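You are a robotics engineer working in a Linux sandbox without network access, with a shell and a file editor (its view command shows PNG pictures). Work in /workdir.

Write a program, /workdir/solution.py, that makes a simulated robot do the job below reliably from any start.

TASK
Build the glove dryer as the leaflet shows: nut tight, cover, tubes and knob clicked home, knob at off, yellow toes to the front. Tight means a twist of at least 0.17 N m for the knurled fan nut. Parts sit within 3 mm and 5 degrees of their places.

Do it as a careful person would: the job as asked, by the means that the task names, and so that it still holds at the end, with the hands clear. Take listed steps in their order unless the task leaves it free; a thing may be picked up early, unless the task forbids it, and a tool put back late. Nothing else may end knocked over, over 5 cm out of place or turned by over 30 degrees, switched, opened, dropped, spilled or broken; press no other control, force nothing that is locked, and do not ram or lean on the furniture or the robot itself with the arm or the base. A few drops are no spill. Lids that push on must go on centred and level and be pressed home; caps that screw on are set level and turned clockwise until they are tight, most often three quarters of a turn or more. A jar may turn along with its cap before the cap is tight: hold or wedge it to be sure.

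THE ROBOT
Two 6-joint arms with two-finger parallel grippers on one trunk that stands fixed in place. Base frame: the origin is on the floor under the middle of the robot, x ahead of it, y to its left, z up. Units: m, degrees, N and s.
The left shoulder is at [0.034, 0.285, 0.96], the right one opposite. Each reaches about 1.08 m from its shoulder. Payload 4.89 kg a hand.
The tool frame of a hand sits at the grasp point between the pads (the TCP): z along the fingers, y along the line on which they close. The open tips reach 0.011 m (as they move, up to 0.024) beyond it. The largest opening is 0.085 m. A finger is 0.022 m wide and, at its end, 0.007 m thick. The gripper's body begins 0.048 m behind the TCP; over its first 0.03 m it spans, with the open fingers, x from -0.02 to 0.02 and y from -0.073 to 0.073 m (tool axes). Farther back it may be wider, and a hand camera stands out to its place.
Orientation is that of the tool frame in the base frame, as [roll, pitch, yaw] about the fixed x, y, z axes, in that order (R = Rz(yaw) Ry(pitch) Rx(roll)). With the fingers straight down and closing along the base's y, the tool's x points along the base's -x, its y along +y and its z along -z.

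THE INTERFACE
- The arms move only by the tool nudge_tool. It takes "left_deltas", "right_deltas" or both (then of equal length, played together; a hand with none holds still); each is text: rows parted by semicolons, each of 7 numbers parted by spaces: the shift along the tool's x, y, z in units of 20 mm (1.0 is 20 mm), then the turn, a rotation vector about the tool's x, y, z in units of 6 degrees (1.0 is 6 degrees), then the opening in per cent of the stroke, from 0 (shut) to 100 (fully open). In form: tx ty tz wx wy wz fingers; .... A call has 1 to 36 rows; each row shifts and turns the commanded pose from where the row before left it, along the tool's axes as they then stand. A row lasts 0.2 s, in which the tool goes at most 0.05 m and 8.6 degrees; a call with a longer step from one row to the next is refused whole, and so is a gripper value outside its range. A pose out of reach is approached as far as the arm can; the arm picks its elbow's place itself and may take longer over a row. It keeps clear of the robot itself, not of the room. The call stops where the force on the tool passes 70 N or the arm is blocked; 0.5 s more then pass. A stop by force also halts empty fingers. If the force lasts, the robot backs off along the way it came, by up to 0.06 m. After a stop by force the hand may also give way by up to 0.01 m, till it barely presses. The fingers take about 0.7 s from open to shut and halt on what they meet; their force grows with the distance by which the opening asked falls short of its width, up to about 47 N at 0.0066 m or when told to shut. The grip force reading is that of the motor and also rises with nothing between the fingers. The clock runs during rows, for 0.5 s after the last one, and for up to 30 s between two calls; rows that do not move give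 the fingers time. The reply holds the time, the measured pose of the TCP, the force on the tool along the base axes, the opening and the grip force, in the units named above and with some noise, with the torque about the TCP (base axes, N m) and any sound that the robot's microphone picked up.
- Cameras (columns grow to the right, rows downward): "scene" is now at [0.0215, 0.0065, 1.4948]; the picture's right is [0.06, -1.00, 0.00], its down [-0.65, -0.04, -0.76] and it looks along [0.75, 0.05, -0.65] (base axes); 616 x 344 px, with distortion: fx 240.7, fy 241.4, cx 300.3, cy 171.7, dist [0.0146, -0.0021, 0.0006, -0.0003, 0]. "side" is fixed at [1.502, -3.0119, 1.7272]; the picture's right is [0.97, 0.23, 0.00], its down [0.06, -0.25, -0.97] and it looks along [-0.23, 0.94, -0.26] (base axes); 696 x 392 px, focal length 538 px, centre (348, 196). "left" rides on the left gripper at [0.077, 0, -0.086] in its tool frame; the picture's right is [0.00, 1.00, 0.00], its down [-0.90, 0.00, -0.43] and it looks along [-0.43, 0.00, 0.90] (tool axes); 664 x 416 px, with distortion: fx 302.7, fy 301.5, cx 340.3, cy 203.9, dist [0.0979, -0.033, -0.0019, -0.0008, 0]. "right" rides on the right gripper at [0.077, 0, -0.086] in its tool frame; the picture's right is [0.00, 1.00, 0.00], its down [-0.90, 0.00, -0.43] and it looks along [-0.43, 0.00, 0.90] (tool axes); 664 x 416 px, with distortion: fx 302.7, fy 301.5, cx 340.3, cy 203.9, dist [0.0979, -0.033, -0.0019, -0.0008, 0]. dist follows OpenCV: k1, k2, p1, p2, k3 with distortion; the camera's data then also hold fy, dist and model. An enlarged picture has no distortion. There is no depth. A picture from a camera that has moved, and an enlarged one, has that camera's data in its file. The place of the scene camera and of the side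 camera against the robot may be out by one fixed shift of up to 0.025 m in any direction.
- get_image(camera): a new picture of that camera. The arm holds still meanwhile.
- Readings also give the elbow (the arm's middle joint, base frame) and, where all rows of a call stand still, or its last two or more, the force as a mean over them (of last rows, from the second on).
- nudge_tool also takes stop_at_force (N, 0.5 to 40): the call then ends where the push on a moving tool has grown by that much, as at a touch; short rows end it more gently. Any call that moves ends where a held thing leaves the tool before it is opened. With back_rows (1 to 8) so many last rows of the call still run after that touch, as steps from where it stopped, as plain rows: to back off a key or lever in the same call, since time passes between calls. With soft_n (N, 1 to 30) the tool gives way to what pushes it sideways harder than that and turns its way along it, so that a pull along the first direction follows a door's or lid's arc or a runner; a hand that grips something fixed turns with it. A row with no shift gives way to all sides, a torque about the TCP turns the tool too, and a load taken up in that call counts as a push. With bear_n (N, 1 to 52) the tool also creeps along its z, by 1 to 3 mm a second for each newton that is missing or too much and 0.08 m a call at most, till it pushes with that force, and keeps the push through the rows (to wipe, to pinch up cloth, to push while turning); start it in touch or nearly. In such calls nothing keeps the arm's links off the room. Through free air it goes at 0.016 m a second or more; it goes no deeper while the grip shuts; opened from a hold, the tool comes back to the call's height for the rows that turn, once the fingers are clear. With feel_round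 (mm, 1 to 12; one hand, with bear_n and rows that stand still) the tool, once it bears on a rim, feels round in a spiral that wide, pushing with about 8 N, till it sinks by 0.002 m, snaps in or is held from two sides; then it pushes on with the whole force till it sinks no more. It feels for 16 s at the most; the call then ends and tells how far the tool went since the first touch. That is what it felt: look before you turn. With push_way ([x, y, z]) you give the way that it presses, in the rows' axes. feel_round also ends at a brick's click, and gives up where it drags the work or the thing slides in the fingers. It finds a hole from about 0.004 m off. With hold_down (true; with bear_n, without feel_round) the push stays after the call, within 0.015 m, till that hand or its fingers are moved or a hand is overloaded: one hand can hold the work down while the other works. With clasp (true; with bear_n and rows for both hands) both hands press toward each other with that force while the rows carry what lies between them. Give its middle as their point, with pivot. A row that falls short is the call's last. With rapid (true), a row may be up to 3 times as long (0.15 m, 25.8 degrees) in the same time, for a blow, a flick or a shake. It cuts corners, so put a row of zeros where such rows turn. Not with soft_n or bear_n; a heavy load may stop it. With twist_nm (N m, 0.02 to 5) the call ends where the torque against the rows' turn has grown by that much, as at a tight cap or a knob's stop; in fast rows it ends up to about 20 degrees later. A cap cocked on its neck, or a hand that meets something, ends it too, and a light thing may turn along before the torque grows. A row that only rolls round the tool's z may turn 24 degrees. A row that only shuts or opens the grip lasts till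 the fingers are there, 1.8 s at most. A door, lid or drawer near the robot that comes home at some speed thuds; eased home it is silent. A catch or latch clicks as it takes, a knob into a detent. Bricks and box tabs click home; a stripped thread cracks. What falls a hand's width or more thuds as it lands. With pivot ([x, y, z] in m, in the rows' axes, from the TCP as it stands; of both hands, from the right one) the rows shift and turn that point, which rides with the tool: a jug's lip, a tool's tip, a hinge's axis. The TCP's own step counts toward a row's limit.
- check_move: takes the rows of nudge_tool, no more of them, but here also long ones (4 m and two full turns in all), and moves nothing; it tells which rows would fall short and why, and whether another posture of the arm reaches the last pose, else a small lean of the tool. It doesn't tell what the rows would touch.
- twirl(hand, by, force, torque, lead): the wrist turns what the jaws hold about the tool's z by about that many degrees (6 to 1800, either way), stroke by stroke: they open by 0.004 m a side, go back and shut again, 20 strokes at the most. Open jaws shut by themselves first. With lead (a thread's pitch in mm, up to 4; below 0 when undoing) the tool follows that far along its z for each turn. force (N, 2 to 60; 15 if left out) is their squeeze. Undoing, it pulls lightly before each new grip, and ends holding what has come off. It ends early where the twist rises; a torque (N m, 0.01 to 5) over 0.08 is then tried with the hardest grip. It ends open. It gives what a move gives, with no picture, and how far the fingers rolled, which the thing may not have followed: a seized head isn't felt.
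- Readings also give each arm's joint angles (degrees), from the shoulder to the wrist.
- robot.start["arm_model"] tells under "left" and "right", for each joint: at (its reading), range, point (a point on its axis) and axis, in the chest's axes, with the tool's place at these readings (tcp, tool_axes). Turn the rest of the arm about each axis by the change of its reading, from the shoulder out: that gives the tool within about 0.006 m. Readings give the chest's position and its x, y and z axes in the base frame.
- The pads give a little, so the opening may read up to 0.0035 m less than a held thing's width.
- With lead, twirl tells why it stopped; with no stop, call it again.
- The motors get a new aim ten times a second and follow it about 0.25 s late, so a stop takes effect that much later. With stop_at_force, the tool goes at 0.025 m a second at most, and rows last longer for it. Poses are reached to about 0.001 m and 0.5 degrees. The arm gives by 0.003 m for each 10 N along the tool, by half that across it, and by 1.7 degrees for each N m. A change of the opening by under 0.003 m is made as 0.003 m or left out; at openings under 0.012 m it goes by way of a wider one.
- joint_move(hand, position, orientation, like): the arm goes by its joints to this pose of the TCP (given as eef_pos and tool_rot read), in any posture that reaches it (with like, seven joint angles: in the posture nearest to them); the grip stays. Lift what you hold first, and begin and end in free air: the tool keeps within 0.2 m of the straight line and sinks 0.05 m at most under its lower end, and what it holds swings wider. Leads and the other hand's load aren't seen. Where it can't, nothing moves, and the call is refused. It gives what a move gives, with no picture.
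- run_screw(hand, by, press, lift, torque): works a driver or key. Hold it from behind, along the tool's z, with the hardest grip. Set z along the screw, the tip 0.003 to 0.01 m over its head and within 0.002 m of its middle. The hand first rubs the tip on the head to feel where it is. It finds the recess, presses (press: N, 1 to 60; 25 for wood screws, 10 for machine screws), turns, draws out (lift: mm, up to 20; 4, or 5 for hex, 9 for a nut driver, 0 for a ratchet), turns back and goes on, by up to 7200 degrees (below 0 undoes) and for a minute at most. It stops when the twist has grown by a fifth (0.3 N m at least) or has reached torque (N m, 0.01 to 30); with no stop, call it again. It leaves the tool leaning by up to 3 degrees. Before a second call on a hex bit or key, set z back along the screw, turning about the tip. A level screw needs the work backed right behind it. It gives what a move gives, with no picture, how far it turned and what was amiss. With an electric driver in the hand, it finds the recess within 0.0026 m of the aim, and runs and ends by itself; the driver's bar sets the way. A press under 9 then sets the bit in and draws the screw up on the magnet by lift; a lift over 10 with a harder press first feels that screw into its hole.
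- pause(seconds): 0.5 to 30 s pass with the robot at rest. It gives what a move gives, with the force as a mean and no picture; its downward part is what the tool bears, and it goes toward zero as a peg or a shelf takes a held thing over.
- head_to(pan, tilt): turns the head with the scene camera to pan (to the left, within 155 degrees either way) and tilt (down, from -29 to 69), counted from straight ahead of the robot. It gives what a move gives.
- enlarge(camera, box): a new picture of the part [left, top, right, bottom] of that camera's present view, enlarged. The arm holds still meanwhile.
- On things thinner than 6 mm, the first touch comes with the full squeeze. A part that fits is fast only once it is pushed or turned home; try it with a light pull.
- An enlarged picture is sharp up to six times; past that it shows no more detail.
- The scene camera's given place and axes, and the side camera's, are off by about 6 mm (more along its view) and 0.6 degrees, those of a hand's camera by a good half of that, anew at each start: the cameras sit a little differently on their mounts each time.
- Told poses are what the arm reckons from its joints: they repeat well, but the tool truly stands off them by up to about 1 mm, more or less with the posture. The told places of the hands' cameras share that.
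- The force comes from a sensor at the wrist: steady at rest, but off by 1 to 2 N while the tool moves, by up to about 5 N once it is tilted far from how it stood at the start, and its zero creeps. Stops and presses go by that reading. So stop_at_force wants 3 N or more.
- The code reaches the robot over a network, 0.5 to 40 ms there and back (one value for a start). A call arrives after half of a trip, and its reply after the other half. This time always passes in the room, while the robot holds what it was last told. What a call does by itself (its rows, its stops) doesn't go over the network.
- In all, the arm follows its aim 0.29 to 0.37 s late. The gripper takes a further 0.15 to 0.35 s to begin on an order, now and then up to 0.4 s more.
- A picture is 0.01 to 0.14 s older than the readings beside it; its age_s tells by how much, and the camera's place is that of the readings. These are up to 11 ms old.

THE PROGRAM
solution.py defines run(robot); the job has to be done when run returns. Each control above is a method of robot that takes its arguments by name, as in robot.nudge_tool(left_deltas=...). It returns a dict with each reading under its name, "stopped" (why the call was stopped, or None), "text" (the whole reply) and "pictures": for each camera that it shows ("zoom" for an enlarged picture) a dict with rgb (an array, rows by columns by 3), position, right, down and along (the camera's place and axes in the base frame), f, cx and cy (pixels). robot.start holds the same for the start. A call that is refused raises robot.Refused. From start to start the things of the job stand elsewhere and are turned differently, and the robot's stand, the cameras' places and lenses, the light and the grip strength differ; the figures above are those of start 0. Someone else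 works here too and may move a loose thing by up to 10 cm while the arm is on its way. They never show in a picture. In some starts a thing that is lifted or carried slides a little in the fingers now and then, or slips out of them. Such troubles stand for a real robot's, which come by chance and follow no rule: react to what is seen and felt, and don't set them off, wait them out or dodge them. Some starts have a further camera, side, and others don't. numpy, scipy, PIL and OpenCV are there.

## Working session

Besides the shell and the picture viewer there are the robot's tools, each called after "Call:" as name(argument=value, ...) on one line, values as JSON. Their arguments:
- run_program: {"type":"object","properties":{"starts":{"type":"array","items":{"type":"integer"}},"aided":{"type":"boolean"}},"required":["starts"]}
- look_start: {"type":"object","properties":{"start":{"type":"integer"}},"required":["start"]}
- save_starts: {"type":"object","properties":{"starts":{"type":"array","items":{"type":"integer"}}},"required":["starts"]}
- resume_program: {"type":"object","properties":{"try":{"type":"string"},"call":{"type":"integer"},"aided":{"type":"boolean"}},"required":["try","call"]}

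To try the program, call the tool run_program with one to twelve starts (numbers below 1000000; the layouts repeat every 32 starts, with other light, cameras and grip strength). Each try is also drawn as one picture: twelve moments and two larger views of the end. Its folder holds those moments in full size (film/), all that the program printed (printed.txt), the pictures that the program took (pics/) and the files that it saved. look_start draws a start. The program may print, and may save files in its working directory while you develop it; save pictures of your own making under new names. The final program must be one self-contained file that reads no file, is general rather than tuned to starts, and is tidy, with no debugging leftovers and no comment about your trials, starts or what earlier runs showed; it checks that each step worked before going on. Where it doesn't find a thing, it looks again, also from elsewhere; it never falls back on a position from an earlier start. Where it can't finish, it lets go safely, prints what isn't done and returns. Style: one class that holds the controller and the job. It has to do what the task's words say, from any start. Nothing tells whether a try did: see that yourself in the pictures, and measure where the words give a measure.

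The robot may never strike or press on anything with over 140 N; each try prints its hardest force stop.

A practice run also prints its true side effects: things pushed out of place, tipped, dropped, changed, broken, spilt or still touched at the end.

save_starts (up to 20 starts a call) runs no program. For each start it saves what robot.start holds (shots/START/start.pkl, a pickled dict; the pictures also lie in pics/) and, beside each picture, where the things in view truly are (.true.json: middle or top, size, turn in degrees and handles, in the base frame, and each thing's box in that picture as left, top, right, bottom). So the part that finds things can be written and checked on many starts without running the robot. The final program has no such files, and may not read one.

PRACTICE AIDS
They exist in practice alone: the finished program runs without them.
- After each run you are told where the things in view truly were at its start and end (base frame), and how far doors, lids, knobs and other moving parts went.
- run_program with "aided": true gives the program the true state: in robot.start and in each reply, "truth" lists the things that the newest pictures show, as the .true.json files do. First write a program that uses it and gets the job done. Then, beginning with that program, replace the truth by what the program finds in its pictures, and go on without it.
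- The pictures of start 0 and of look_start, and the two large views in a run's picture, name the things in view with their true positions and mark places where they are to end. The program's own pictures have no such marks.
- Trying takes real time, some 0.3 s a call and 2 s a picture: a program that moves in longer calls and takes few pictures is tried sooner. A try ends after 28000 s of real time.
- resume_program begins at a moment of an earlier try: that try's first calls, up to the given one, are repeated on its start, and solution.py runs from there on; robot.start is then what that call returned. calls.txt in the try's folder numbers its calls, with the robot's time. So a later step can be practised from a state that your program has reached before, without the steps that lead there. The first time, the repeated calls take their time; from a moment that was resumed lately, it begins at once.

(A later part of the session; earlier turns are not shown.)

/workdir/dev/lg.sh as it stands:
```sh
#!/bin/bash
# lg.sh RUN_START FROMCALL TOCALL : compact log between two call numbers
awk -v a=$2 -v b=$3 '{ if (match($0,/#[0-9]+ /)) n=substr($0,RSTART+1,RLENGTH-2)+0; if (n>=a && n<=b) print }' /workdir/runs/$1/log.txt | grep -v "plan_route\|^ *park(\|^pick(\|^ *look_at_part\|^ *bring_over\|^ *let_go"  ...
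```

```bash
cd /workdir && for s in 129 147; do n=$(grep -B40 "knob does not sit" runs/014_start$s/log.txt | grep -o "#[0-9]*" | tail -1 | tr -d '#'); dev/lg.sh 014_start$s $((n-19)) $((n)) 150; echo; done | grep -v "^PRINT\|^MOVE\|^free\|^install\|^check"
```

```text
#160 t397+1.2 R3 <.7353 .0443 .8280 l180 h-165> w43.7/44.0 F[ 1 0 -1] 
see [view55] fit(sup .74 match .96 seen 145 vals [ .8 .8 0. -0. 0. -5.3 1.3]) 
now [knob <.7360 .0448 .7395 l0 h-90>] est-true [ 0. .8 -.4] yaw .5
#162 t398+0.8 R1 <.7366 .0441 .8157 l180 h-165> w43.7/44.0 F[-1 0 -1] 
#163 t400+2.6 R10 <.7361 .0442 .7676 l180 h-165> w43.7/44.0 F[0 0 0] g6 
#164 t402+1.8 R1 <.7362 .0451 .7681 l180 h-165> w29.5/0.0 F[ 0 -1 0] 
#165 t403+1.2 R3 <.7362 .0450 .7824 l180 h-165> w29.5/0.0 F[ 0 0 -1] 
#166 t404+1.1 R2 <.7359 .0448 .8585 l180 h-165> w29.5/0.0 F[ 1 0 -1] 
#167 t406+1.4 R4 <.8215 -.0785 .8743 l180 h-164> w29.5/0.0 F[ 0 1 -1] 
find_in_hand() = fit(sup .70 match .92 seen 87 vals [ .8 -.2 0. 0. .1 1. 1.8]) 
<.8221 -.0786 .8457 l0 h-88> moved [ 0. .8 -0. -.1 0. 1. ] est-true [ 1.1 1.4 -.2] yaw 1.0
base [view56] fit(sup .58 match .38 seen 126 vals [ 1.1 -.1 0. -0. -0. 0. 0. ]) est-true [ .8 .7 -.5] yaw -.2
insert([knob <.0000 -.0680 .0610 l0 h0>], <.8222 -.0782 .8291 l180 h-165>)
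#169 t408+1.9 R1 <.8226 -.0784 .8427 l180 h-165> w29.5/0.0 F[ 0 0 -1] g6 
#170 t410+2.8 R10 <.8226 -.0780 .8302 l180 h-165> w29.5/0.0 F[0 0 0] g4 STOP touch
#171 t412+1.6 R5 <.8226 -.0780 .8301 l180 h-165> w29.5/0.0 F[-2 -1 8] {'bear_n': 7.333333333333336} 
#172 t414+1.6 R5 <.8225 -.0777 .8300 l180 h-165> w29.5/0.0 F[-3 -1 15] {'bear_n': 14.666666666666668} 
#173 t415+1.6 R5 <.8225 -.0777 .8298 l179 h-165> w29.5/0.0 F[-2 -1 22] {'bear_n': 22.0} 
#174 t417+1.6 R5 <.8224 -.0780 .8287 l179 h-165> w29.5/0.0 F[-1 1 28] {'bear_n': 29.333333333333336} 
#175 t418+1.6 R5 <.8221 -.0780 .8248 l179 h-165> w29.5/0.0 F[-2 -2 35] {'bear_n': 36.666666666666664} heard: snap
#176 t420+1.8 R6 <.8221 -.0780 .8248 l179 h-165> w29.5/0.0 F[6 2 3] {'bear_n': 3} 
SEAT knob True miss [-0.1 .2 -4.3] tilt 0 click True
#177 t422+1.6 R1 <.8221 -.0780 .8248 l179 h-165> w44.4/44.0 F[0 0 0] 
#178 t424+1.8 R6 <.8199 -.0786 .8833 l180 h-165> w44.4/44.0 F[ 0 0 -1] 
#179 t424+0.8 R1 <.8209 -.0784 .8845 l180 h-165> w44.4/44.0 F[ 0 0 -1] 
base [view57] fit(sup .59 match .62 seen 155 vals [-0.4 .5 0. -0. 0. 0. 0. ]) est-true [ .4 1.2 -.5] yaw -.1
find_at_place() = fit(sup .78 match .90 seen 152 vals [-0.9 -.1 -4.7 -.5 .8 1.7 1.5] off 1.5 lean .9 turned -4.3) 
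<.8214 -.0780 .8018 l1 h-93> est-true [-0.5 1.1 .9] yaw -.4

#156 t382+1.7 R2 <.9455 -.1818 .9593 l169 h-176> w43.5/44.0 F[-1 -1 0] 
#157 t384+1.8 R6 <.7113 -.1182 .9597 l180 h-170> w43.5/44.0 F[ 0 -1 0] 
#158 t385+1.2 R3 <.7110 -.1172 .8293 l180 h-170> w43.5/44.0 F[ 0 -1 0] 
see [view55] fit(sup .76 match .88 seen 147 vals [ .7 .2 0. -0. 0. 1. 1.4]) 
now [knob <.7120 -.1172 .7395 l0 h-94>] est-true [-0. .8 -.5] yaw -.8
#160 t386+0.9 R1 <.7122 -.1171 .8164 l180 h-169> w43.5/44.0 F[-1 -1 0] 
#161 t388+2.6 R10 <.7117 -.1169 .7680 l180 h-169> w43.5/44.0 F[-1 -1 0] g6 
#162 t390+2.0 R1 <.7119 -.1172 .7681 l180 h-169> w29.9/0.0 F[ 0 -1 0] 
#163 t392+1.2 R3 <.7119 -.1172 .7824 l180 h-169> w29.9/0.0 F[-1 -1 0] 
#164 t393+1.1 R2 <.7119 -.1172 .8593 l180 h-169> w29.9/0.0 F[ 0 -1 0] 
#165 t394+1.2 R3 <.8192 -.1910 .8753 l180 h-161> w29.9/0.0 F[-1 0 0] 
find_in_hand() = fit(sup .64 match .95 seen 81 vals [ .5 .1 0. 0. .1 -2.6 1.3]) 
<.8198 -.1908 .8467 l0 h-82> moved [-0.2 .4 -0. -.1 -0. 3.4] est-true [ .8 .2 -.3] yaw 2.8
base [view56] fit(sup .58 match .41 seen 127 vals [ .4 -.2 0. -0. -0. 0. 0. ]) est-true [ 0. .3 -.5] yaw .4
insert([knob <.0000 -.0680 .0610 l0 h0>], <.8197 -.1921 .8291 l180 h-164>)
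#167 t396+2.0 R1 <.8192 -.1914 .8435 l180 h-164> w29.9/0.0 F[0 0 0] g6 
#168 t399+2.9 R11 <.8201 -.1917 .8307 l180 h-164> w29.9/0.0 F[ 0 -1 0] g4 STOP touch
#169 t400+1.6 R5 <.8202 -.1918 .8306 l180 h-164> w29.9/0.0 F[-2 -1 8] {'bear_n': 7.333333333333336} 
#170 t402+1.6 R5 <.8201 -.1917 .8305 l179 h-164> w29.9/0.0 F[-1 -1 15] {'bear_n': 14.666666666666668} 
#171 t404+1.6 R5 <.8197 -.1919 .8292 l180 h-164> w29.6/0.0 F[-4 -3 20] {'bear_n': 22.0} heard: snap
#172 t405+1.8 R6 <.8197 -.1920 .8292 l180 h-164> w29.6/0.0 F[ 2 -2 3] {'bear_n': 3} 
SEAT knob True miss [0. .1 .1] tilt 0 click True
#173 t407+1.4 R1 <.8192 -.1921 .8277 l180 h-164> w44.5/44.0 F[ 0 -1 0] 
#174 t409+1.9 R6 <.8187 -.1923 .8879 l180 h-164> w44.5/44.0 F[ 0 -1 -1] 
base [view57] fit(sup .59 match .53 seen 154 vals [-0.1 .5 0. -0. 0. .1 0. ]) est-true [-0.1 .9 -.5] yaw .5
find_at_place() = fit(sup .78 match .96 seen 150 vals [-0.2 -.1 -.1 -.5 1. 1.1 2.7] off .3 lean 1.1 turned -4.9) 
<.8198 -.1916 .8004 l1 h-90> est-true [-0.1 .5 -.6] yaw -.5
```

```bash
cd /workdir && ls -la . src dev && wc -l src/*.py
```

```text
.:
total 136
drwxr-xr-x  9 agent agent  4096 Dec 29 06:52 .
drwxr-xr-x 22 root  root   4096 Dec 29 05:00 ..
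drwxr-xr-x  2 agent agent  4096 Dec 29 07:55 __pycache__
drwxr-xr-x  2 agent agent  4096 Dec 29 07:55 dev
drwxr-xr-x  2 agent agent  4096 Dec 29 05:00 pics
drwxr-xr-x 38 agent agent  4096 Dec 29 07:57 runs
drwxr-xr-x 34 agent agent  4096 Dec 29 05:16 shots
-rw-r--r--  1 agent agent 90615 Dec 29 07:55 solution.py
drwxr-xr-x  2 agent agent  4096 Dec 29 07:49 src
drwxr-xr-x  3 agent agent  4096 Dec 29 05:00 start0

dev:
total 10708
drwxr-xr-x 2 agent agent    4096 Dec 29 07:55 .
drwxr-xr-x 9 agent agent    4096 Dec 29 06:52 ..
-rw-r--r-- 1 agent agent    5232 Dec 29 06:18 cal.pkl
-rw-r--r-- 1 agent agent     681 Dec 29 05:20 e1.py
-rw-r--r-- 1 agent agent    1305 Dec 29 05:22 e2.py
-rw-r--r-- 1 agent agent    1634 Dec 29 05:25 e3.py
-rw-r--r-- 1 agent agent    1105 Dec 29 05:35 e4.py
-rw-r--r-- 1 agent agent    2723 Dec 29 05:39 e5.py
-rw-r--r-- 1 agent agent    3825 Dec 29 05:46 e6.py
-rw-r--r-- 1 agent agent    4675 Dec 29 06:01 e7.py
-rw-r--r-- 1 agent agent    1136 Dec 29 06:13 e8.py
-rw-r--r-- 1 agent agent    1790 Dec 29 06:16 fitdims.py
-rw-r--r-- 1 agent agent    3670 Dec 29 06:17 fitparts.py
-rw-r--r-- 1 agent agent    6761 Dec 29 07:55 hook.py
-rwxr-xr-x 1 agent agent     574 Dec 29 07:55 lg.sh
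-rw-r--r-- 1 agent agent    2969 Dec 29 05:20 lib0.py
-rw-r--r-- 1 agent agent    3462 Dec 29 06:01 lib1.py
-rwxr-xr-x 1 agent agent     284 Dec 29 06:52 mk.sh
-rw-r--r-- 1 agent agent  280920 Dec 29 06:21 px.pkl
-rw-r--r-- 1 agent agent    1002 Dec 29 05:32 rect.py
-rw-r--r-- 1 agent agent    3668 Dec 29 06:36 scene128.pkl
-rw-r--r-- 1 agent agent    3668 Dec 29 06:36 scene129.pkl
-rw-r--r-- 1 agent agent    3668 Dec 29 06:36 scene130.pkl
-rw-r--r-- 1 agent agent    3668 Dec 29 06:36 scene132.pkl
-rw-r--r-- 1 agent agent    3668 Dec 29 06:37 scene133.pkl
-rw-r--r-- 1 agent agent    3668 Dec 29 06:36 scene135.pkl
-rw-r--r-- 1 agent agent    3668 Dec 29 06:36 scene142.pkl
-rw-r--r-- 1 agent agent    3668 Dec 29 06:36 scene146.pkl
-rw-r--r-- 1 agent agent    3668 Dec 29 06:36 scene147.pkl
-rw-r--r-- 1 agent agent    3668 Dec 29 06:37 scene157.pkl
-rw-r--r-- 1 agent agent    3041 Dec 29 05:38 shape.py
-rw-r--r-- 1 agent agent     680 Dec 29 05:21 sheet.py
-rw-r--r-- 1 agent agent    2005 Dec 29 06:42 t_find.py
-rw-r--r-- 1 agent agent    3128 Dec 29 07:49 t_job.py
-rw-r--r-- 1 agent agent    1153 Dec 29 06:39 t_plan.py
-rw-r--r-- 1 agent agent 1050389 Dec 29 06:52 table128.pkl
-rw-r--r-- 1 agent agent 1050389 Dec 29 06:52 table129.pkl
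-rw-r--r-- 1 agent agent 1050389 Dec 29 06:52 table130.pkl
-rw-r--r-- 1 agent agent 1050389 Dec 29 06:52 table132.pkl
-rw-r--r-- 1 agent agent 1050389 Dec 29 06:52 table133.pkl
-rw-r--r-- 1 agent agent 1050389 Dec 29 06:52 table135.pkl
-rw-r--r-- 1 agent agent 1050389 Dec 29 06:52 table142.pkl
-rw-r--r-- 1 agent agent 1050389 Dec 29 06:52 table146.pkl
-rw-r--r-- 1 agent agent 1050389 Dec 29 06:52 table147.pkl
-rw-r--r-- 1 agent agent 1050389 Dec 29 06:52 table157.pkl
-rw-r--r-- 1 agent agent    2808 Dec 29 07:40 vis.py

src:
total 100
drwxr-xr-x 2 agent agent  4096 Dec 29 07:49 .
drwxr-xr-x 9 agent agent  4096 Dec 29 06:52 ..
-rw-r--r-- 1 agent agent  5694 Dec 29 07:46 a_geom.py
-rw-r--r-- 1 agent agent 11033 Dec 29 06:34 b_mesh.py
-rw-r--r-- 1 agent agent 11665 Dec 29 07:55 c_parts.py
-rw-r--r-- 1 agent agent 19607 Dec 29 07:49 d_find.py
-rw-r--r-- 1 agent agent 10398 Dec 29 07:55 e_plan.py
-rw-r--r-- 1 agent agent 25457 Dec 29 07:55 f_job.py
  147 src/a_geom.py
  218 src/b_mesh.py
  205 src/c_parts.py
  363 src/d_find.py
  180 src/e_plan.py
  515 src/f_job.py
 1628 total
```

```bash
cd /workdir && cat src/f_job.py | head -520
```

```text
# --------------------------------------------------------------------------------------
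# The controller and the job
# --------------------------------------------------------------------------------------

# Stations of the left hand (x, y, yaw, tilt) for looking over the table; the right one mirrors them.
SURVEY = [(0.50, 0.14, -15, 0), (0.66, 0.14, 20, 0), (0.78, 0.14, -20, 5), (0.83, 0.16, 0, 22),
          (0.83, 0.38, -20, 18), (0.74, 0.40, 20, 0), (0.62, 0.40, -25, 0), (0.48, 0.38, 15, 0)]
SURVEY_HEIGHT = 1.12
PARKED = shift(0.42, -0.45, SURVEY_HEIGHT) @ hand_down()
THREAD_START, NUT_TORQUE = 5.4 * MM, 0.26
SIDEWAYS_GIVE = 0.25 * MM


class Setback(Exception):
    """Something went wrong that another try may put right."""


class Lost(Setback):
    """A thing is not where it was believed to be."""


class Stuck(Exception):
    """The job cannot be finished."""


class GloveDryer:
    """Builds the glove dryer with two arms and their hand cameras."""

    def __init__(self, robot):
        self.robot = robot
        self.readings = robot.start
        self.aim = {hand: self.tool(hand) for hand in HANDS}
        self.opening = {hand: STROKE for hand in HANDS}
        self.steps = leaflet_steps()
        self.places = [place for step in self.steps for place in step]
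        self.mounts = self.base = self.table = self.load = None
        self.built = BASE.mesh
        self.parts = []
        self.sweeps = 0
        self.clicked = False

    # ----- What stands where -----------------------------------------------------------

    def open_places(self):
        return [place for place in self.places if not place.filled]

    def dryer(self, filled=()):
        """The base with what is built onto it; its lumps take further places as filled."""
        lumps = lumps_at(self.base, BASE.lumps)
        for place in [place for place in self.places if place.filled] + list(filled):
            lumps += lumps_at(self.base @ place.pose, place.kind.lumps)
        return Record(pose=self.base, mesh=self.built, lumps=lumps)

    def scene(self, *without, filled=()):
        """What stands on the table, leaving out some loose parts and taking further places as filled."""
        lumps = self.dryer(filled).lumps
        for part in self.parts:
            if not any(part is other for other in without):
                lumps += lumps_at(part.pose, part.kind.lumps)
        return Record(table=self.table, lumps=lumps)

    def forget(self, part):
        self.parts = [other for other in self.parts if other is not part]

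    def set_filled(self, place, filled):
        place.filled = filled
        self.built = solid(BASE.mesh.skin, *(moved(other.pose, other.kind.mesh.skin) for other in self.places if other.filled))

    # ----- The arms --------------------------------------------------------------------

    def call(self, control, **arguments):
        reply = getattr(self.robot, control)(**arguments)
        if "left_eef_pos" in reply:
            self.readings = reply
        self.clicked |= any(line.startswith("heard") and "snap" in line for line in reply["text"].splitlines())
        return reply

    def tool(self, hand):
        pose = shift(*self.readings[hand + "_eef_pos"])
        pose[:3, :3] = Rotation.from_euler("xyz", self.readings[hand + "_tool_rot"], degrees=True).as_matrix()
        return pose

    def width(self, hand):
        return self.readings[hand + "_grip_width"]

    def force(self, hand):
        return np.array(self.readings[hand + "_contact_force"])

    def nudge(self, rows, **options):
        """Play rows of shifts (m) and turns (degrees) for one hand or both; tells why they were stopped."""
        for hand, steps in rows.items():
            table = np.c_[np.array(steps) / ([0.02] * 3 + [6] * 3), np.full(len(steps), 100 * self.opening[hand] / STROKE)]
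            options[hand + "_deltas"] = ";".join(" ".join(f"{value:.5f}" for value in row) for row in table)
        return self.call("nudge_tool", **options)["stopped"] or ""

    def rows_to(self, goals, pace):
        count = max(1, int(max(norm((goal - self.aim[hand])[:3, 3]) for hand, goal in goals.items()) / pace))
        while True:
            paths = {hand: blend(hand, self.aim[hand], goal, np.linspace(0, 1, count + 1)) for hand, goal in goals.items()}
            rows = {hand: np.array([untwist(step) for step in inverse(path[:-1]) @ path[1:]]) for hand, path in paths.items()}
            excess = max(max(norm(steps[:, :3]).max() / pace, norm(steps[:, 3:]).max() / 8.2) for steps in rows.values())
            if excess <= 1:
                return rows
            count = max(count + 1, int(count * excess))

    def move(self, goals, pace=0.045, guard=None):
        """Move straight to the goals, by pace metres a row. With a guard (N), tells whether a touch ended it."""
        for _ in range(4):
            rows, stop = self.rows_to(goals, pace), ""
            for first in range(0, len(next(iter(rows.values()))), 36):
                stop = stop or self.nudge({hand: steps[first:first + 36] for hand, steps in rows.items()},
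                                          **({"stop_at_force": guard} if guard else {}))
            misses = {hand: untwist(inverse(goal) @ self.tool(hand)) for hand, goal in goals.items()}
            astray = any(norm(miss[:3]) > 2 * MM or norm(miss[3:]) > 1.5 for miss in misses.values())
            for hand, goal in goals.items():
                self.aim[hand] = self.tool(hand) if stop or astray else goal @ twist(0.3 * misses[hand])
            self.mind_load()
            if "left the tool" in stop:
                continue
            if stop and not guard:
                raise Setback("the arm met something: " + stop)
            if stop or not astray or (guard and self.force(hand)[2] > guard / 2):
                return bool(stop) or astray
        if any(norm(miss[:3]) > 6 * MM for miss in misses.values()):
            raise Setback("the arm does not get to where it is sent")
        return False

    def mind_load(self):
        """Notice a load that has left the fingers."""
        load = self.load
        if load and self.width(load.hand) < max(load.width - 0.008, load.grip.squeeze + 0.3 * (load.width - load.grip.squeeze)):
            self.load = None
            raise Lost(f"the {load.kind.name} slipped out of the fingers")

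    def set_fingers(self, hand, opening):
        self.opening[hand] = min(opening, STROKE)
        self.nudge({hand: np.zeros((1, 6))})

    def bear(self, hand, force, aside=(0, 0), rows=5, **options):
        """Press straight down with this force, wherever the tool points, shifting so far to the side."""
        to_tool, steps = self.tool(hand)[:3, :3].T, np.zeros((rows, 6))
        steps[0, :3] = to_tool @ [*aside, 0]
        self.nudge({hand: steps}, bear_n=force, push_way=(to_tool @ -UP).tolist(), **options)
        self.aim[hand] = self.tool(hand)

    def press(self, hand, most, at_rest):
        """Press harder and harder, up to that force or a click, giving way to the side; then ease off."""
        for force in np.linspace(most, 0, 1 + int(np.ceil(most / 8)))[-2::-1]:
            if not self.clicked:
                self.bear(hand, float(force), np.clip(self.force(hand) - at_rest, -6, 6)[:2] * SIDEWAYS_GIVE)
        if most > 8:
            self.bear(hand, 3, rows=6)

    def travel(self, hand, goal, guard=None):
        """Go to a pose by a route that keeps the arm and its load clear of everything known."""
        cargo = outer_points(self.load.kind, self.load.pose) if self.load else []
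        route = plan_route(self.scene(), hand, self.aim[hand], goal, self.opening[hand], cargo)
        if route.room < -2 * MM:
            raise Setback("there is no free way for the arm")
        for pose in route.vias:
            if not np.allclose(pose, self.aim[hand], atol=2 * MM) and not np.allclose(pose, goal):
                self.move({hand: pose})
        return self.move({hand: goal}, guard=guard)

    def park(self, hand):
        parked = as_right_arm(hand, PARKED)
        if norm((self.aim[hand] - parked)[:3, 3]) > 0.1:
            self.travel(hand, parked)

    def make_way_for(self, hand):
        self.park(HANDS[1 - HANDS.index(hand)])

    # ----- Looking ---------------------------------------------------------------------

    def look(self, hand, box=(0, 0, 1, 1)):
        """A view through a hand's camera, free of distortion; box is in shares of the whole picture."""
        size = self.robot.start["pictures"][hand]["rgb"].shape[1::-1]
        reply = self.call("enlarge", camera=hand, box=np.rint(np.tile(size, 2) * box).astype(int).tolist())
        view = make_view(reply["pictures"]["zoom"], hand, self.tool(hand), self.width(hand))
        if self.mounts:
            view.pose = view.told @ self.mounts[hand]
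        return view

    def sweep(self):
        """Views of the whole table. Each sweep takes them from somewhat other places than the last."""
        if self.table:
            for hand in HANDS:
                self.park(hand)
        aside, swing = [(0, 0), (0.04, 14), (-0.03, -14)][self.sweeps % 3]
        self.sweeps += 1
        self.opening, views = {hand: STROKE for hand in HANDS}, []
        for x, y, yaw, tilt in SURVEY:
            station = raised("left", shift(x, y + aside, SURVEY_HEIGHT) @ hand_down(yaw + swing, tilt), 0)
            self.move({"left": station, "right": as_right_arm("left", station)})
            views += [self.look(hand, box) for hand in HANDS for box in ((0, 0, 0.6, 0.6), (0.4, 0, 1, 0.6))]
        return views

    def survey(self):
        """Find the base, every part that is not yet built in, and the free room on the table."""
        for _ in range(3):
            if self.take_stock(self.sweep()):
                return
        if self.base is None:
            raise Stuck("the dryer's base is nowhere to be seen")

    def take_stock(self, views):
        """Tells whether these views show everything that is needed."""
        if not self.refit_base(views):
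            base = find_base(views, self.built)
            if not base:
                return False
            self.base = base.pose
        if not self.mounts:
            self.table = map_table(views, self.base[2, 3], self.dryer().lumps)
            close_views = [view for hand in HANDS for view in self.view_base(hand)]
            self.base, self.mounts = calibrate(close_views + best_views(views, BASE.mesh, self.base, 8), self.base)
            for view in views:
                view.pose = view.told @ self.mounts[view.hand]
        self.parts = find_parts(views, self.open_places(), self.dryer(), self.parts)
        self.table = map_table(views, self.base[2, 3], self.scene().lumps)
        return len(self.parts) == len(self.open_places())

    def view_base(self, hand):
        """Views of the base from well above the parts, with the camera turned several ways."""
        self.make_way_for(hand)
        middle = self.base[:3, 3] + [0, 0, 0.07]
        ahead = heading(middle - as_right_arm(hand, shift(*ARM_ROOT))[:3, 3])
        views = []
        for swing, steepest, roll in ((0, 10, -60), (-30, 30, 0), (25, 48, 20), (0, 10, 70)):
            for tilt in range(steepest, 70, 5):
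                camera = shift(*middle) @ hand_down(ahead + swing, tilt) @ turn("z", 90 + roll) @ shift(0, 0, -0.33)
                pose = camera @ turn("x", -14) @ inverse(CAMERA_MOUNT)
                if (pose[2, 3] > self.base[2, 3] + 0.21 and solve_arm(hand, pose)[1]
                        and not plan_route(self.scene(), hand, self.aim[hand], pose, STROKE, []).vias):
                    self.move({hand: pose})
                    views.append(self.look(hand, (0.22, 0.02, 0.81, 0.61)))
                    break
        return views

    def refit_base(self, views, hiding=()):
        """Correct the base's pose; tells whether the views show it near where it was believed to be."""
        if self.base is None:
            return False
        views = best_views(views, BASE.mesh, self.base, 8) if len(views) > 1 else views
        for spread, steps in (([2, 2, 0, 0, 0, 0.5, 0], (2, 1, 1)), ([15, 15, 0, 0, 0, 4, 0], (8, 8, 4, 4, 2, 1))):
            result = locate(self.built, self.base, views, spread, steps, hiding, count=500)
            if result.support > 0.33 and result.seen > 30:
                self.base = result.pose
                return True
        return False

    def look_at_part(self, hand, part):
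        """Correct a loose part's pose from close by."""
        views = [self.look(hand)]
        pose = turn_to_mark(part.pose, views) if part.kind is KNOB else part.pose
        result = locate(part.kind.mesh, pose, views, doubt_about(part), (2, 2, 1, 1), [(self.built, self.base)], count=200)
        if result.score < 0.3:
            raise Lost(f"the {part.kind.name} is not where it was seen")
        part.pose = result.pose

    # ----- Handling one part -------------------------------------------------------------

    def pick(self, move):
        hand, grip, part = move.hand, move.grip, move.part
        self.make_way_for(hand)
        part.pose = move.start
        self.opening[hand] = min(grip.width + PLAY, STROKE)
        self.travel(hand, part.pose @ grip.pose @ shift(0, 0, -grip.back))
        self.look_at_part(hand, part)
        goal = part.pose @ grip.pose
        if (norm(untwist(inverse(self.aim[hand]) @ goal)[3:]) > 20
                or np.isinf(tool_costs(self.scene(part), hand, goal[None], [grip], part.lift)[0])):
            raise Setback(f"the {part.kind.name} lies otherwise than it seemed")
        self.move({hand: goal @ shift(0, 0, 0.012 - grip.back)})
        if self.move({hand: goal}, 5 * MM, guard=6) and norm((self.tool(hand) - goal)[:3, 3]) > 2.5 * MM:
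            raise Lost(f"the fingers met something at the {part.kind.name}")
        self.set_fingers(hand, grip.squeeze)
        if not -5 * MM < self.width(hand) - grip.width < 3 * MM:
            self.set_fingers(hand, grip.width + PLAY)
            raise Lost(f"the fingers did not close on the {part.kind.name} as they should")
        self.forget(part)
        miss = (inverse(self.tool(hand)) @ goal)[:3, 3]
        self.load = Record(kind=part.kind, hand=hand, grip=grip, width=self.width(hand),
                           pose=shift(miss[0], 0, miss[2]) @ inverse(grip.pose))
        self.move({hand: raised(hand, goal, goal[2, 3] + part.lift)}, 7 * MM)

    def bring_over(self, end, height):
        """Carry the load to that height over the pose end, and see there how it sits in the fingers."""
        load = self.load
        goal = end @ inverse(load.pose)
        self.travel(load.hand, raised(load.hand, goal, goal[2, 3] + height))
        view = self.look(load.hand)
        result = find_in_hand(load.kind, view.tool @ load.pose, view)
        if result.score > 0.2:
            load.pose = inverse(view.tool) @ result.pose
        return view

    def tool_for(self, ends, lift):
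        """The tool's pose that puts the load, as it now sits in the fingers, at one of these poses or a like one."""
        load = self.load
        grip = fitted(Record(pose=inverse(load.pose), width=load.grip.width), load.kind.mesh)
        for as_it_is in (True, False)[len(ends) > 1:]:
            costs, spins = grip_costs(self.scene(), load.hand, load.kind, [grip], ends, lift, as_it_is)
            if np.isfinite(costs).any():
                return ends[np.argmin(costs)] @ load.kind.spins[spins[np.argmin(costs), 0]] @ grip.pose
        raise Setback(f"the {load.kind.name} sits awkwardly in the fingers")

    def let_go(self):
        """Open the fingers and draw back. Returns the pose at which the load is left."""
        load, hand, self.load = self.load, self.load.hand, None
        pose = self.tool(hand) @ load.pose
        self.set_fingers(hand, load.grip.width + PLAY)
        self.aim[hand] = self.tool(hand)
        self.move({hand: self.aim[hand] @ shift(0, 0, -load.grip.back)}, 0.012)
        return pose

    def set_down(self, end):
        """Put the load on the table, to take it anew from there."""
        hand, part_kind = self.load.hand, self.load.kind
        self.bring_over(end, 0.045)
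        goal = self.tool_for(end[None], 0.008)
        end = goal @ self.load.pose
        self.travel(hand, shift(0, 0, 0.008) @ goal, guard=6)
        self.move({hand: shift(0, 0, -0.003) @ goal}, 1.2 * MM, guard=3.5)
        end[:2, 3] = self.let_go()[:2, 3]
        self.parts.append(loose(part_kind, end, 0 if part_kind.two_ended or lean(end) < 1 else 6))

    def install(self, place, end):
        """Put the load in its place, seat it, and check that it sits there."""
        hand, part_kind, on_base = self.load.hand, place.kind, inverse(self.base) @ end
        for _ in range(3):
            view = self.bring_over(self.base @ on_base, place.travel + 0.035)
            if not self.refit_base([view], [(part_kind.mesh, view.tool @ self.load.pose)]):
                raise Lost("the base is not where it was")
            goal = self.tool_for((self.base @ on_base)[None], place.travel + 0.004)
            on_base = inverse(self.base) @ goal @ self.load.pose
            if self.insert(place, goal):
                break
            self.move({hand: raised(hand, self.aim[hand], goal[2, 3] + place.travel + 0.02)}, 6 * MM)
        else:
            raise Setback(f"the {part_kind.name} does not go in")
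        self.let_go()
        self.set_filled(place, True)
        if part_kind.presses and not self.clicked:
            self.press_home(hand, place)
        self.check(hand, place)

    def insert(self, place, goal):
        """Lower the load to the goal, feeling for the way in where it catches, and push it home."""
        hand, part_kind = self.load.hand, place.kind
        rests_at = THREAD_START if part_kind is NUT else 0
        in_by = place.travel - 3 * MM if part_kind is CARTRIDGE else rests_at + (3.2 if part_kind is NUT else 5) * MM

        def short_by():
            return self.tool(hand)[2, 3] - goal[2, 3]

        if self.travel(hand, shift(0, 0, place.travel + 0.004) @ goal, guard=6):
            return False
        at_rest, self.clicked = self.force(hand), False
        self.move({hand: shift(0, 0, rests_at - 2 * MM) @ goal}, 1.6 * MM, guard=4)
        for _ in range(2):
            if short_by() > in_by:
                self.bear(hand, 10, rows=3, feel_round=4)
        if short_by() > in_by:
            return False
        self.press(hand, part_kind.push, at_rest)
        if part_kind is NUT:
            self.tighten(hand, short_by)
        return True

    def tighten(self, hand, short_by):
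        """Run the nut down its thread until it resists with more than the twist asked for."""
        for _ in range(5):
            reply = self.call("twirl", hand=hand, by=900, force=20, torque=NUT_TORQUE, lead=1.0)
            self.aim[hand], self.opening[hand] = self.tool(hand), self.width(hand)
            if "rose to the torque" in (reply["stopped"] or "") and short_by() < 3 * MM:
                return
        raise Stuck("the fan nut does not get tight")

    def press_home(self, hand, place):
        """Press on a part's top with the finger tips until it clicks."""
        presses, pose = place.kind.presses, self.base @ place.pose
        place.filled = False
        costs, spins = grip_costs(self.scene(), hand, place.kind, presses, pose[None], 0.015)
        place.filled = True
        best = np.argmin(costs[0])
        if np.isfinite(costs[0, best]):
            goal = pose @ place.kind.spins[spins[0, best]] @ presses[best].pose
            self.set_fingers(hand, presses[best].width)
            self.travel(hand, shift(0, 0, 0.014) @ goal)
            at_rest = self.force(hand)
            self.move({hand: shift(0, 0, -4 * MM) @ goal}, 2 * MM, guard=4)
            self.press(hand, 51, at_rest)
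            self.move({hand: shift(0, 0, 0.01) @ self.aim[hand]}, 4 * MM)
            self.opening[hand] = 0.05
            self.move({hand: self.aim[hand] @ shift(0, 0, -0.04)}, 0.012)

    def check(self, hand, place):
        """A place stays filled if its part is seen to sit there; else the part counts as loose again."""
        part_kind, views = place.kind, [self.look(hand)]
        self.set_filled(place, False)
        self.refit_base(views, [(part_kind.mesh, self.base @ place.pose)])
        found = find_at_place(place, self.dryer(), views)
        if found.score < 0.25:
            raise Lost(f"the {part_kind.name} is not seen at its place")
        if found.off > 4.5 * MM or found.leans > 6 or abs(found.turned) > 3.5 or (part_kind.presses and not self.clicked):
            self.parts.append(loose(part_kind, found.pose, 2, place.travel + 0.012))
            raise Setback(f"the {part_kind.name} does not sit right")
        self.set_filled(place, True)

    # ----- The job -----------------------------------------------------------------------

    def most_hemmed_in(self, places):
        """Of the open places, the one that would be hardest to get at once the others are filled."""
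        def loss(place):
            now, later = (site_options(self.scene(filled=filled), place, self.base).costs.min()
                          for filled in ([], [other for other in places if other is not place]))
            return min(later, 50) - 0.9 * min(now, 50)

        return max(places, key=loss) if len(places) > 1 else places[0]

    def move_aside(self, part):
        place = next(place for place in self.open_places() if place.kind is part.kind)
        return plan_move(self.scene(part), part, place, self.base, by_way_of_table=True)

    def rescue_move(self, move):
        """A move that fetches a part which would be hard to reach after that move, or None."""
        for part in self.parts:
            if part is not move.part and norm((part.pose - self.base)[:2, 3]) < 0.35:
                now, later = (options(self.scene(part, move.part, filled=filled), part.kind, part.pose[None]).costs.min()
                              for filled in ([], [move.place]))
                if later > now + 4:
                    rescue = self.move_aside(part)
                    if np.isfinite(rescue.cost):
                        return rescue
        return None

    def clearing_move(self, part):
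        """A move that takes away a neighbour which keeps the hands from this part, or None."""
        def free(*without):
            return np.isfinite(options(self.scene(part, *without), part.kind, part.pose[None]).costs.min())

        for other in sorted(self.parts, key=lambda other: norm((other.pose - part.pose)[:2, 3]))[1:6]:
            if not free() and free(other):
                move = self.move_aside(other)
                if np.isfinite(move.cost):
                    return move
        return None

    def next_move(self, step):
        place = self.most_hemmed_in([place for place in step if not place.filled])
        parts = [part for part in self.parts if part.kind is place.kind]
        if not parts:
            raise Lost(f"no {place.kind.name} is in sight")
        best = min((plan_move(self.scene(part), part, place, self.base) for part in parts), key=lambda move: move.cost)
        if np.isfinite(best.cost):
            return best.place and self.rescue_move(best) or best
        for part in parts:
            move = self.clearing_move(part)
            if move:
                return move
        raise Lost(f"no {place.kind.name} can be brought to its place")

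    def carry_out(self, move):
        self.pick(move)
        if move.place:
            self.install(move.place, move.end)
        else:
            self.set_down(move.end)

    def free_hands(self):
        """After a setback: put the load on the table, or draw an empty hand back from what it is near."""
        if self.load:
            part_kind = self.load.kind
            ends = np.concatenate([resting_places(self.scene(), part_kind, rest, 6) for rest in part_kind.rests])
            self.set_down(self.tool_for(ends, 0.015) @ self.load.pose)
        for hand in HANDS:
            if self.aim[hand][2, 3] < SURVEY_HEIGHT - 0.06:
                self.move({hand: raised(hand, self.aim[hand] @ shift(0, 0, -0.05), 0)}, 0.012)

    def do_step(self, step):
        setback, setbacks = None, 0
        for _ in range(12 + 4 * len(step)):
            try:
                if setback:
                    self.free_hands()
                if isinstance(setback, Lost):
                    self.survey()
                setback = None
                self.carry_out(self.next_move(step))
            except Setback as trouble:
                print("trying again:", trouble)
                setback, setbacks = setback if isinstance(setback, Lost) else trouble, setbacks + 1
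            if all(place.filled for place in step):
                return
            if setbacks > 5 + len(step):
                break
        raise Stuck("too many tries have failed")

    def build(self):
        try:
            self.survey()
            for step in self.steps:
                self.do_step(step)
            for hand in HANDS:
                self.park(hand)
            print("the glove dryer is built")
        except (Stuck, Setback, self.robot.Refused) as reason:
            print(f"stopped, as {reason}; not built in:", ", ".join(place.kind.name for place in self.open_places()))


def run(robot):
    GloveDryer(robot).build()
```

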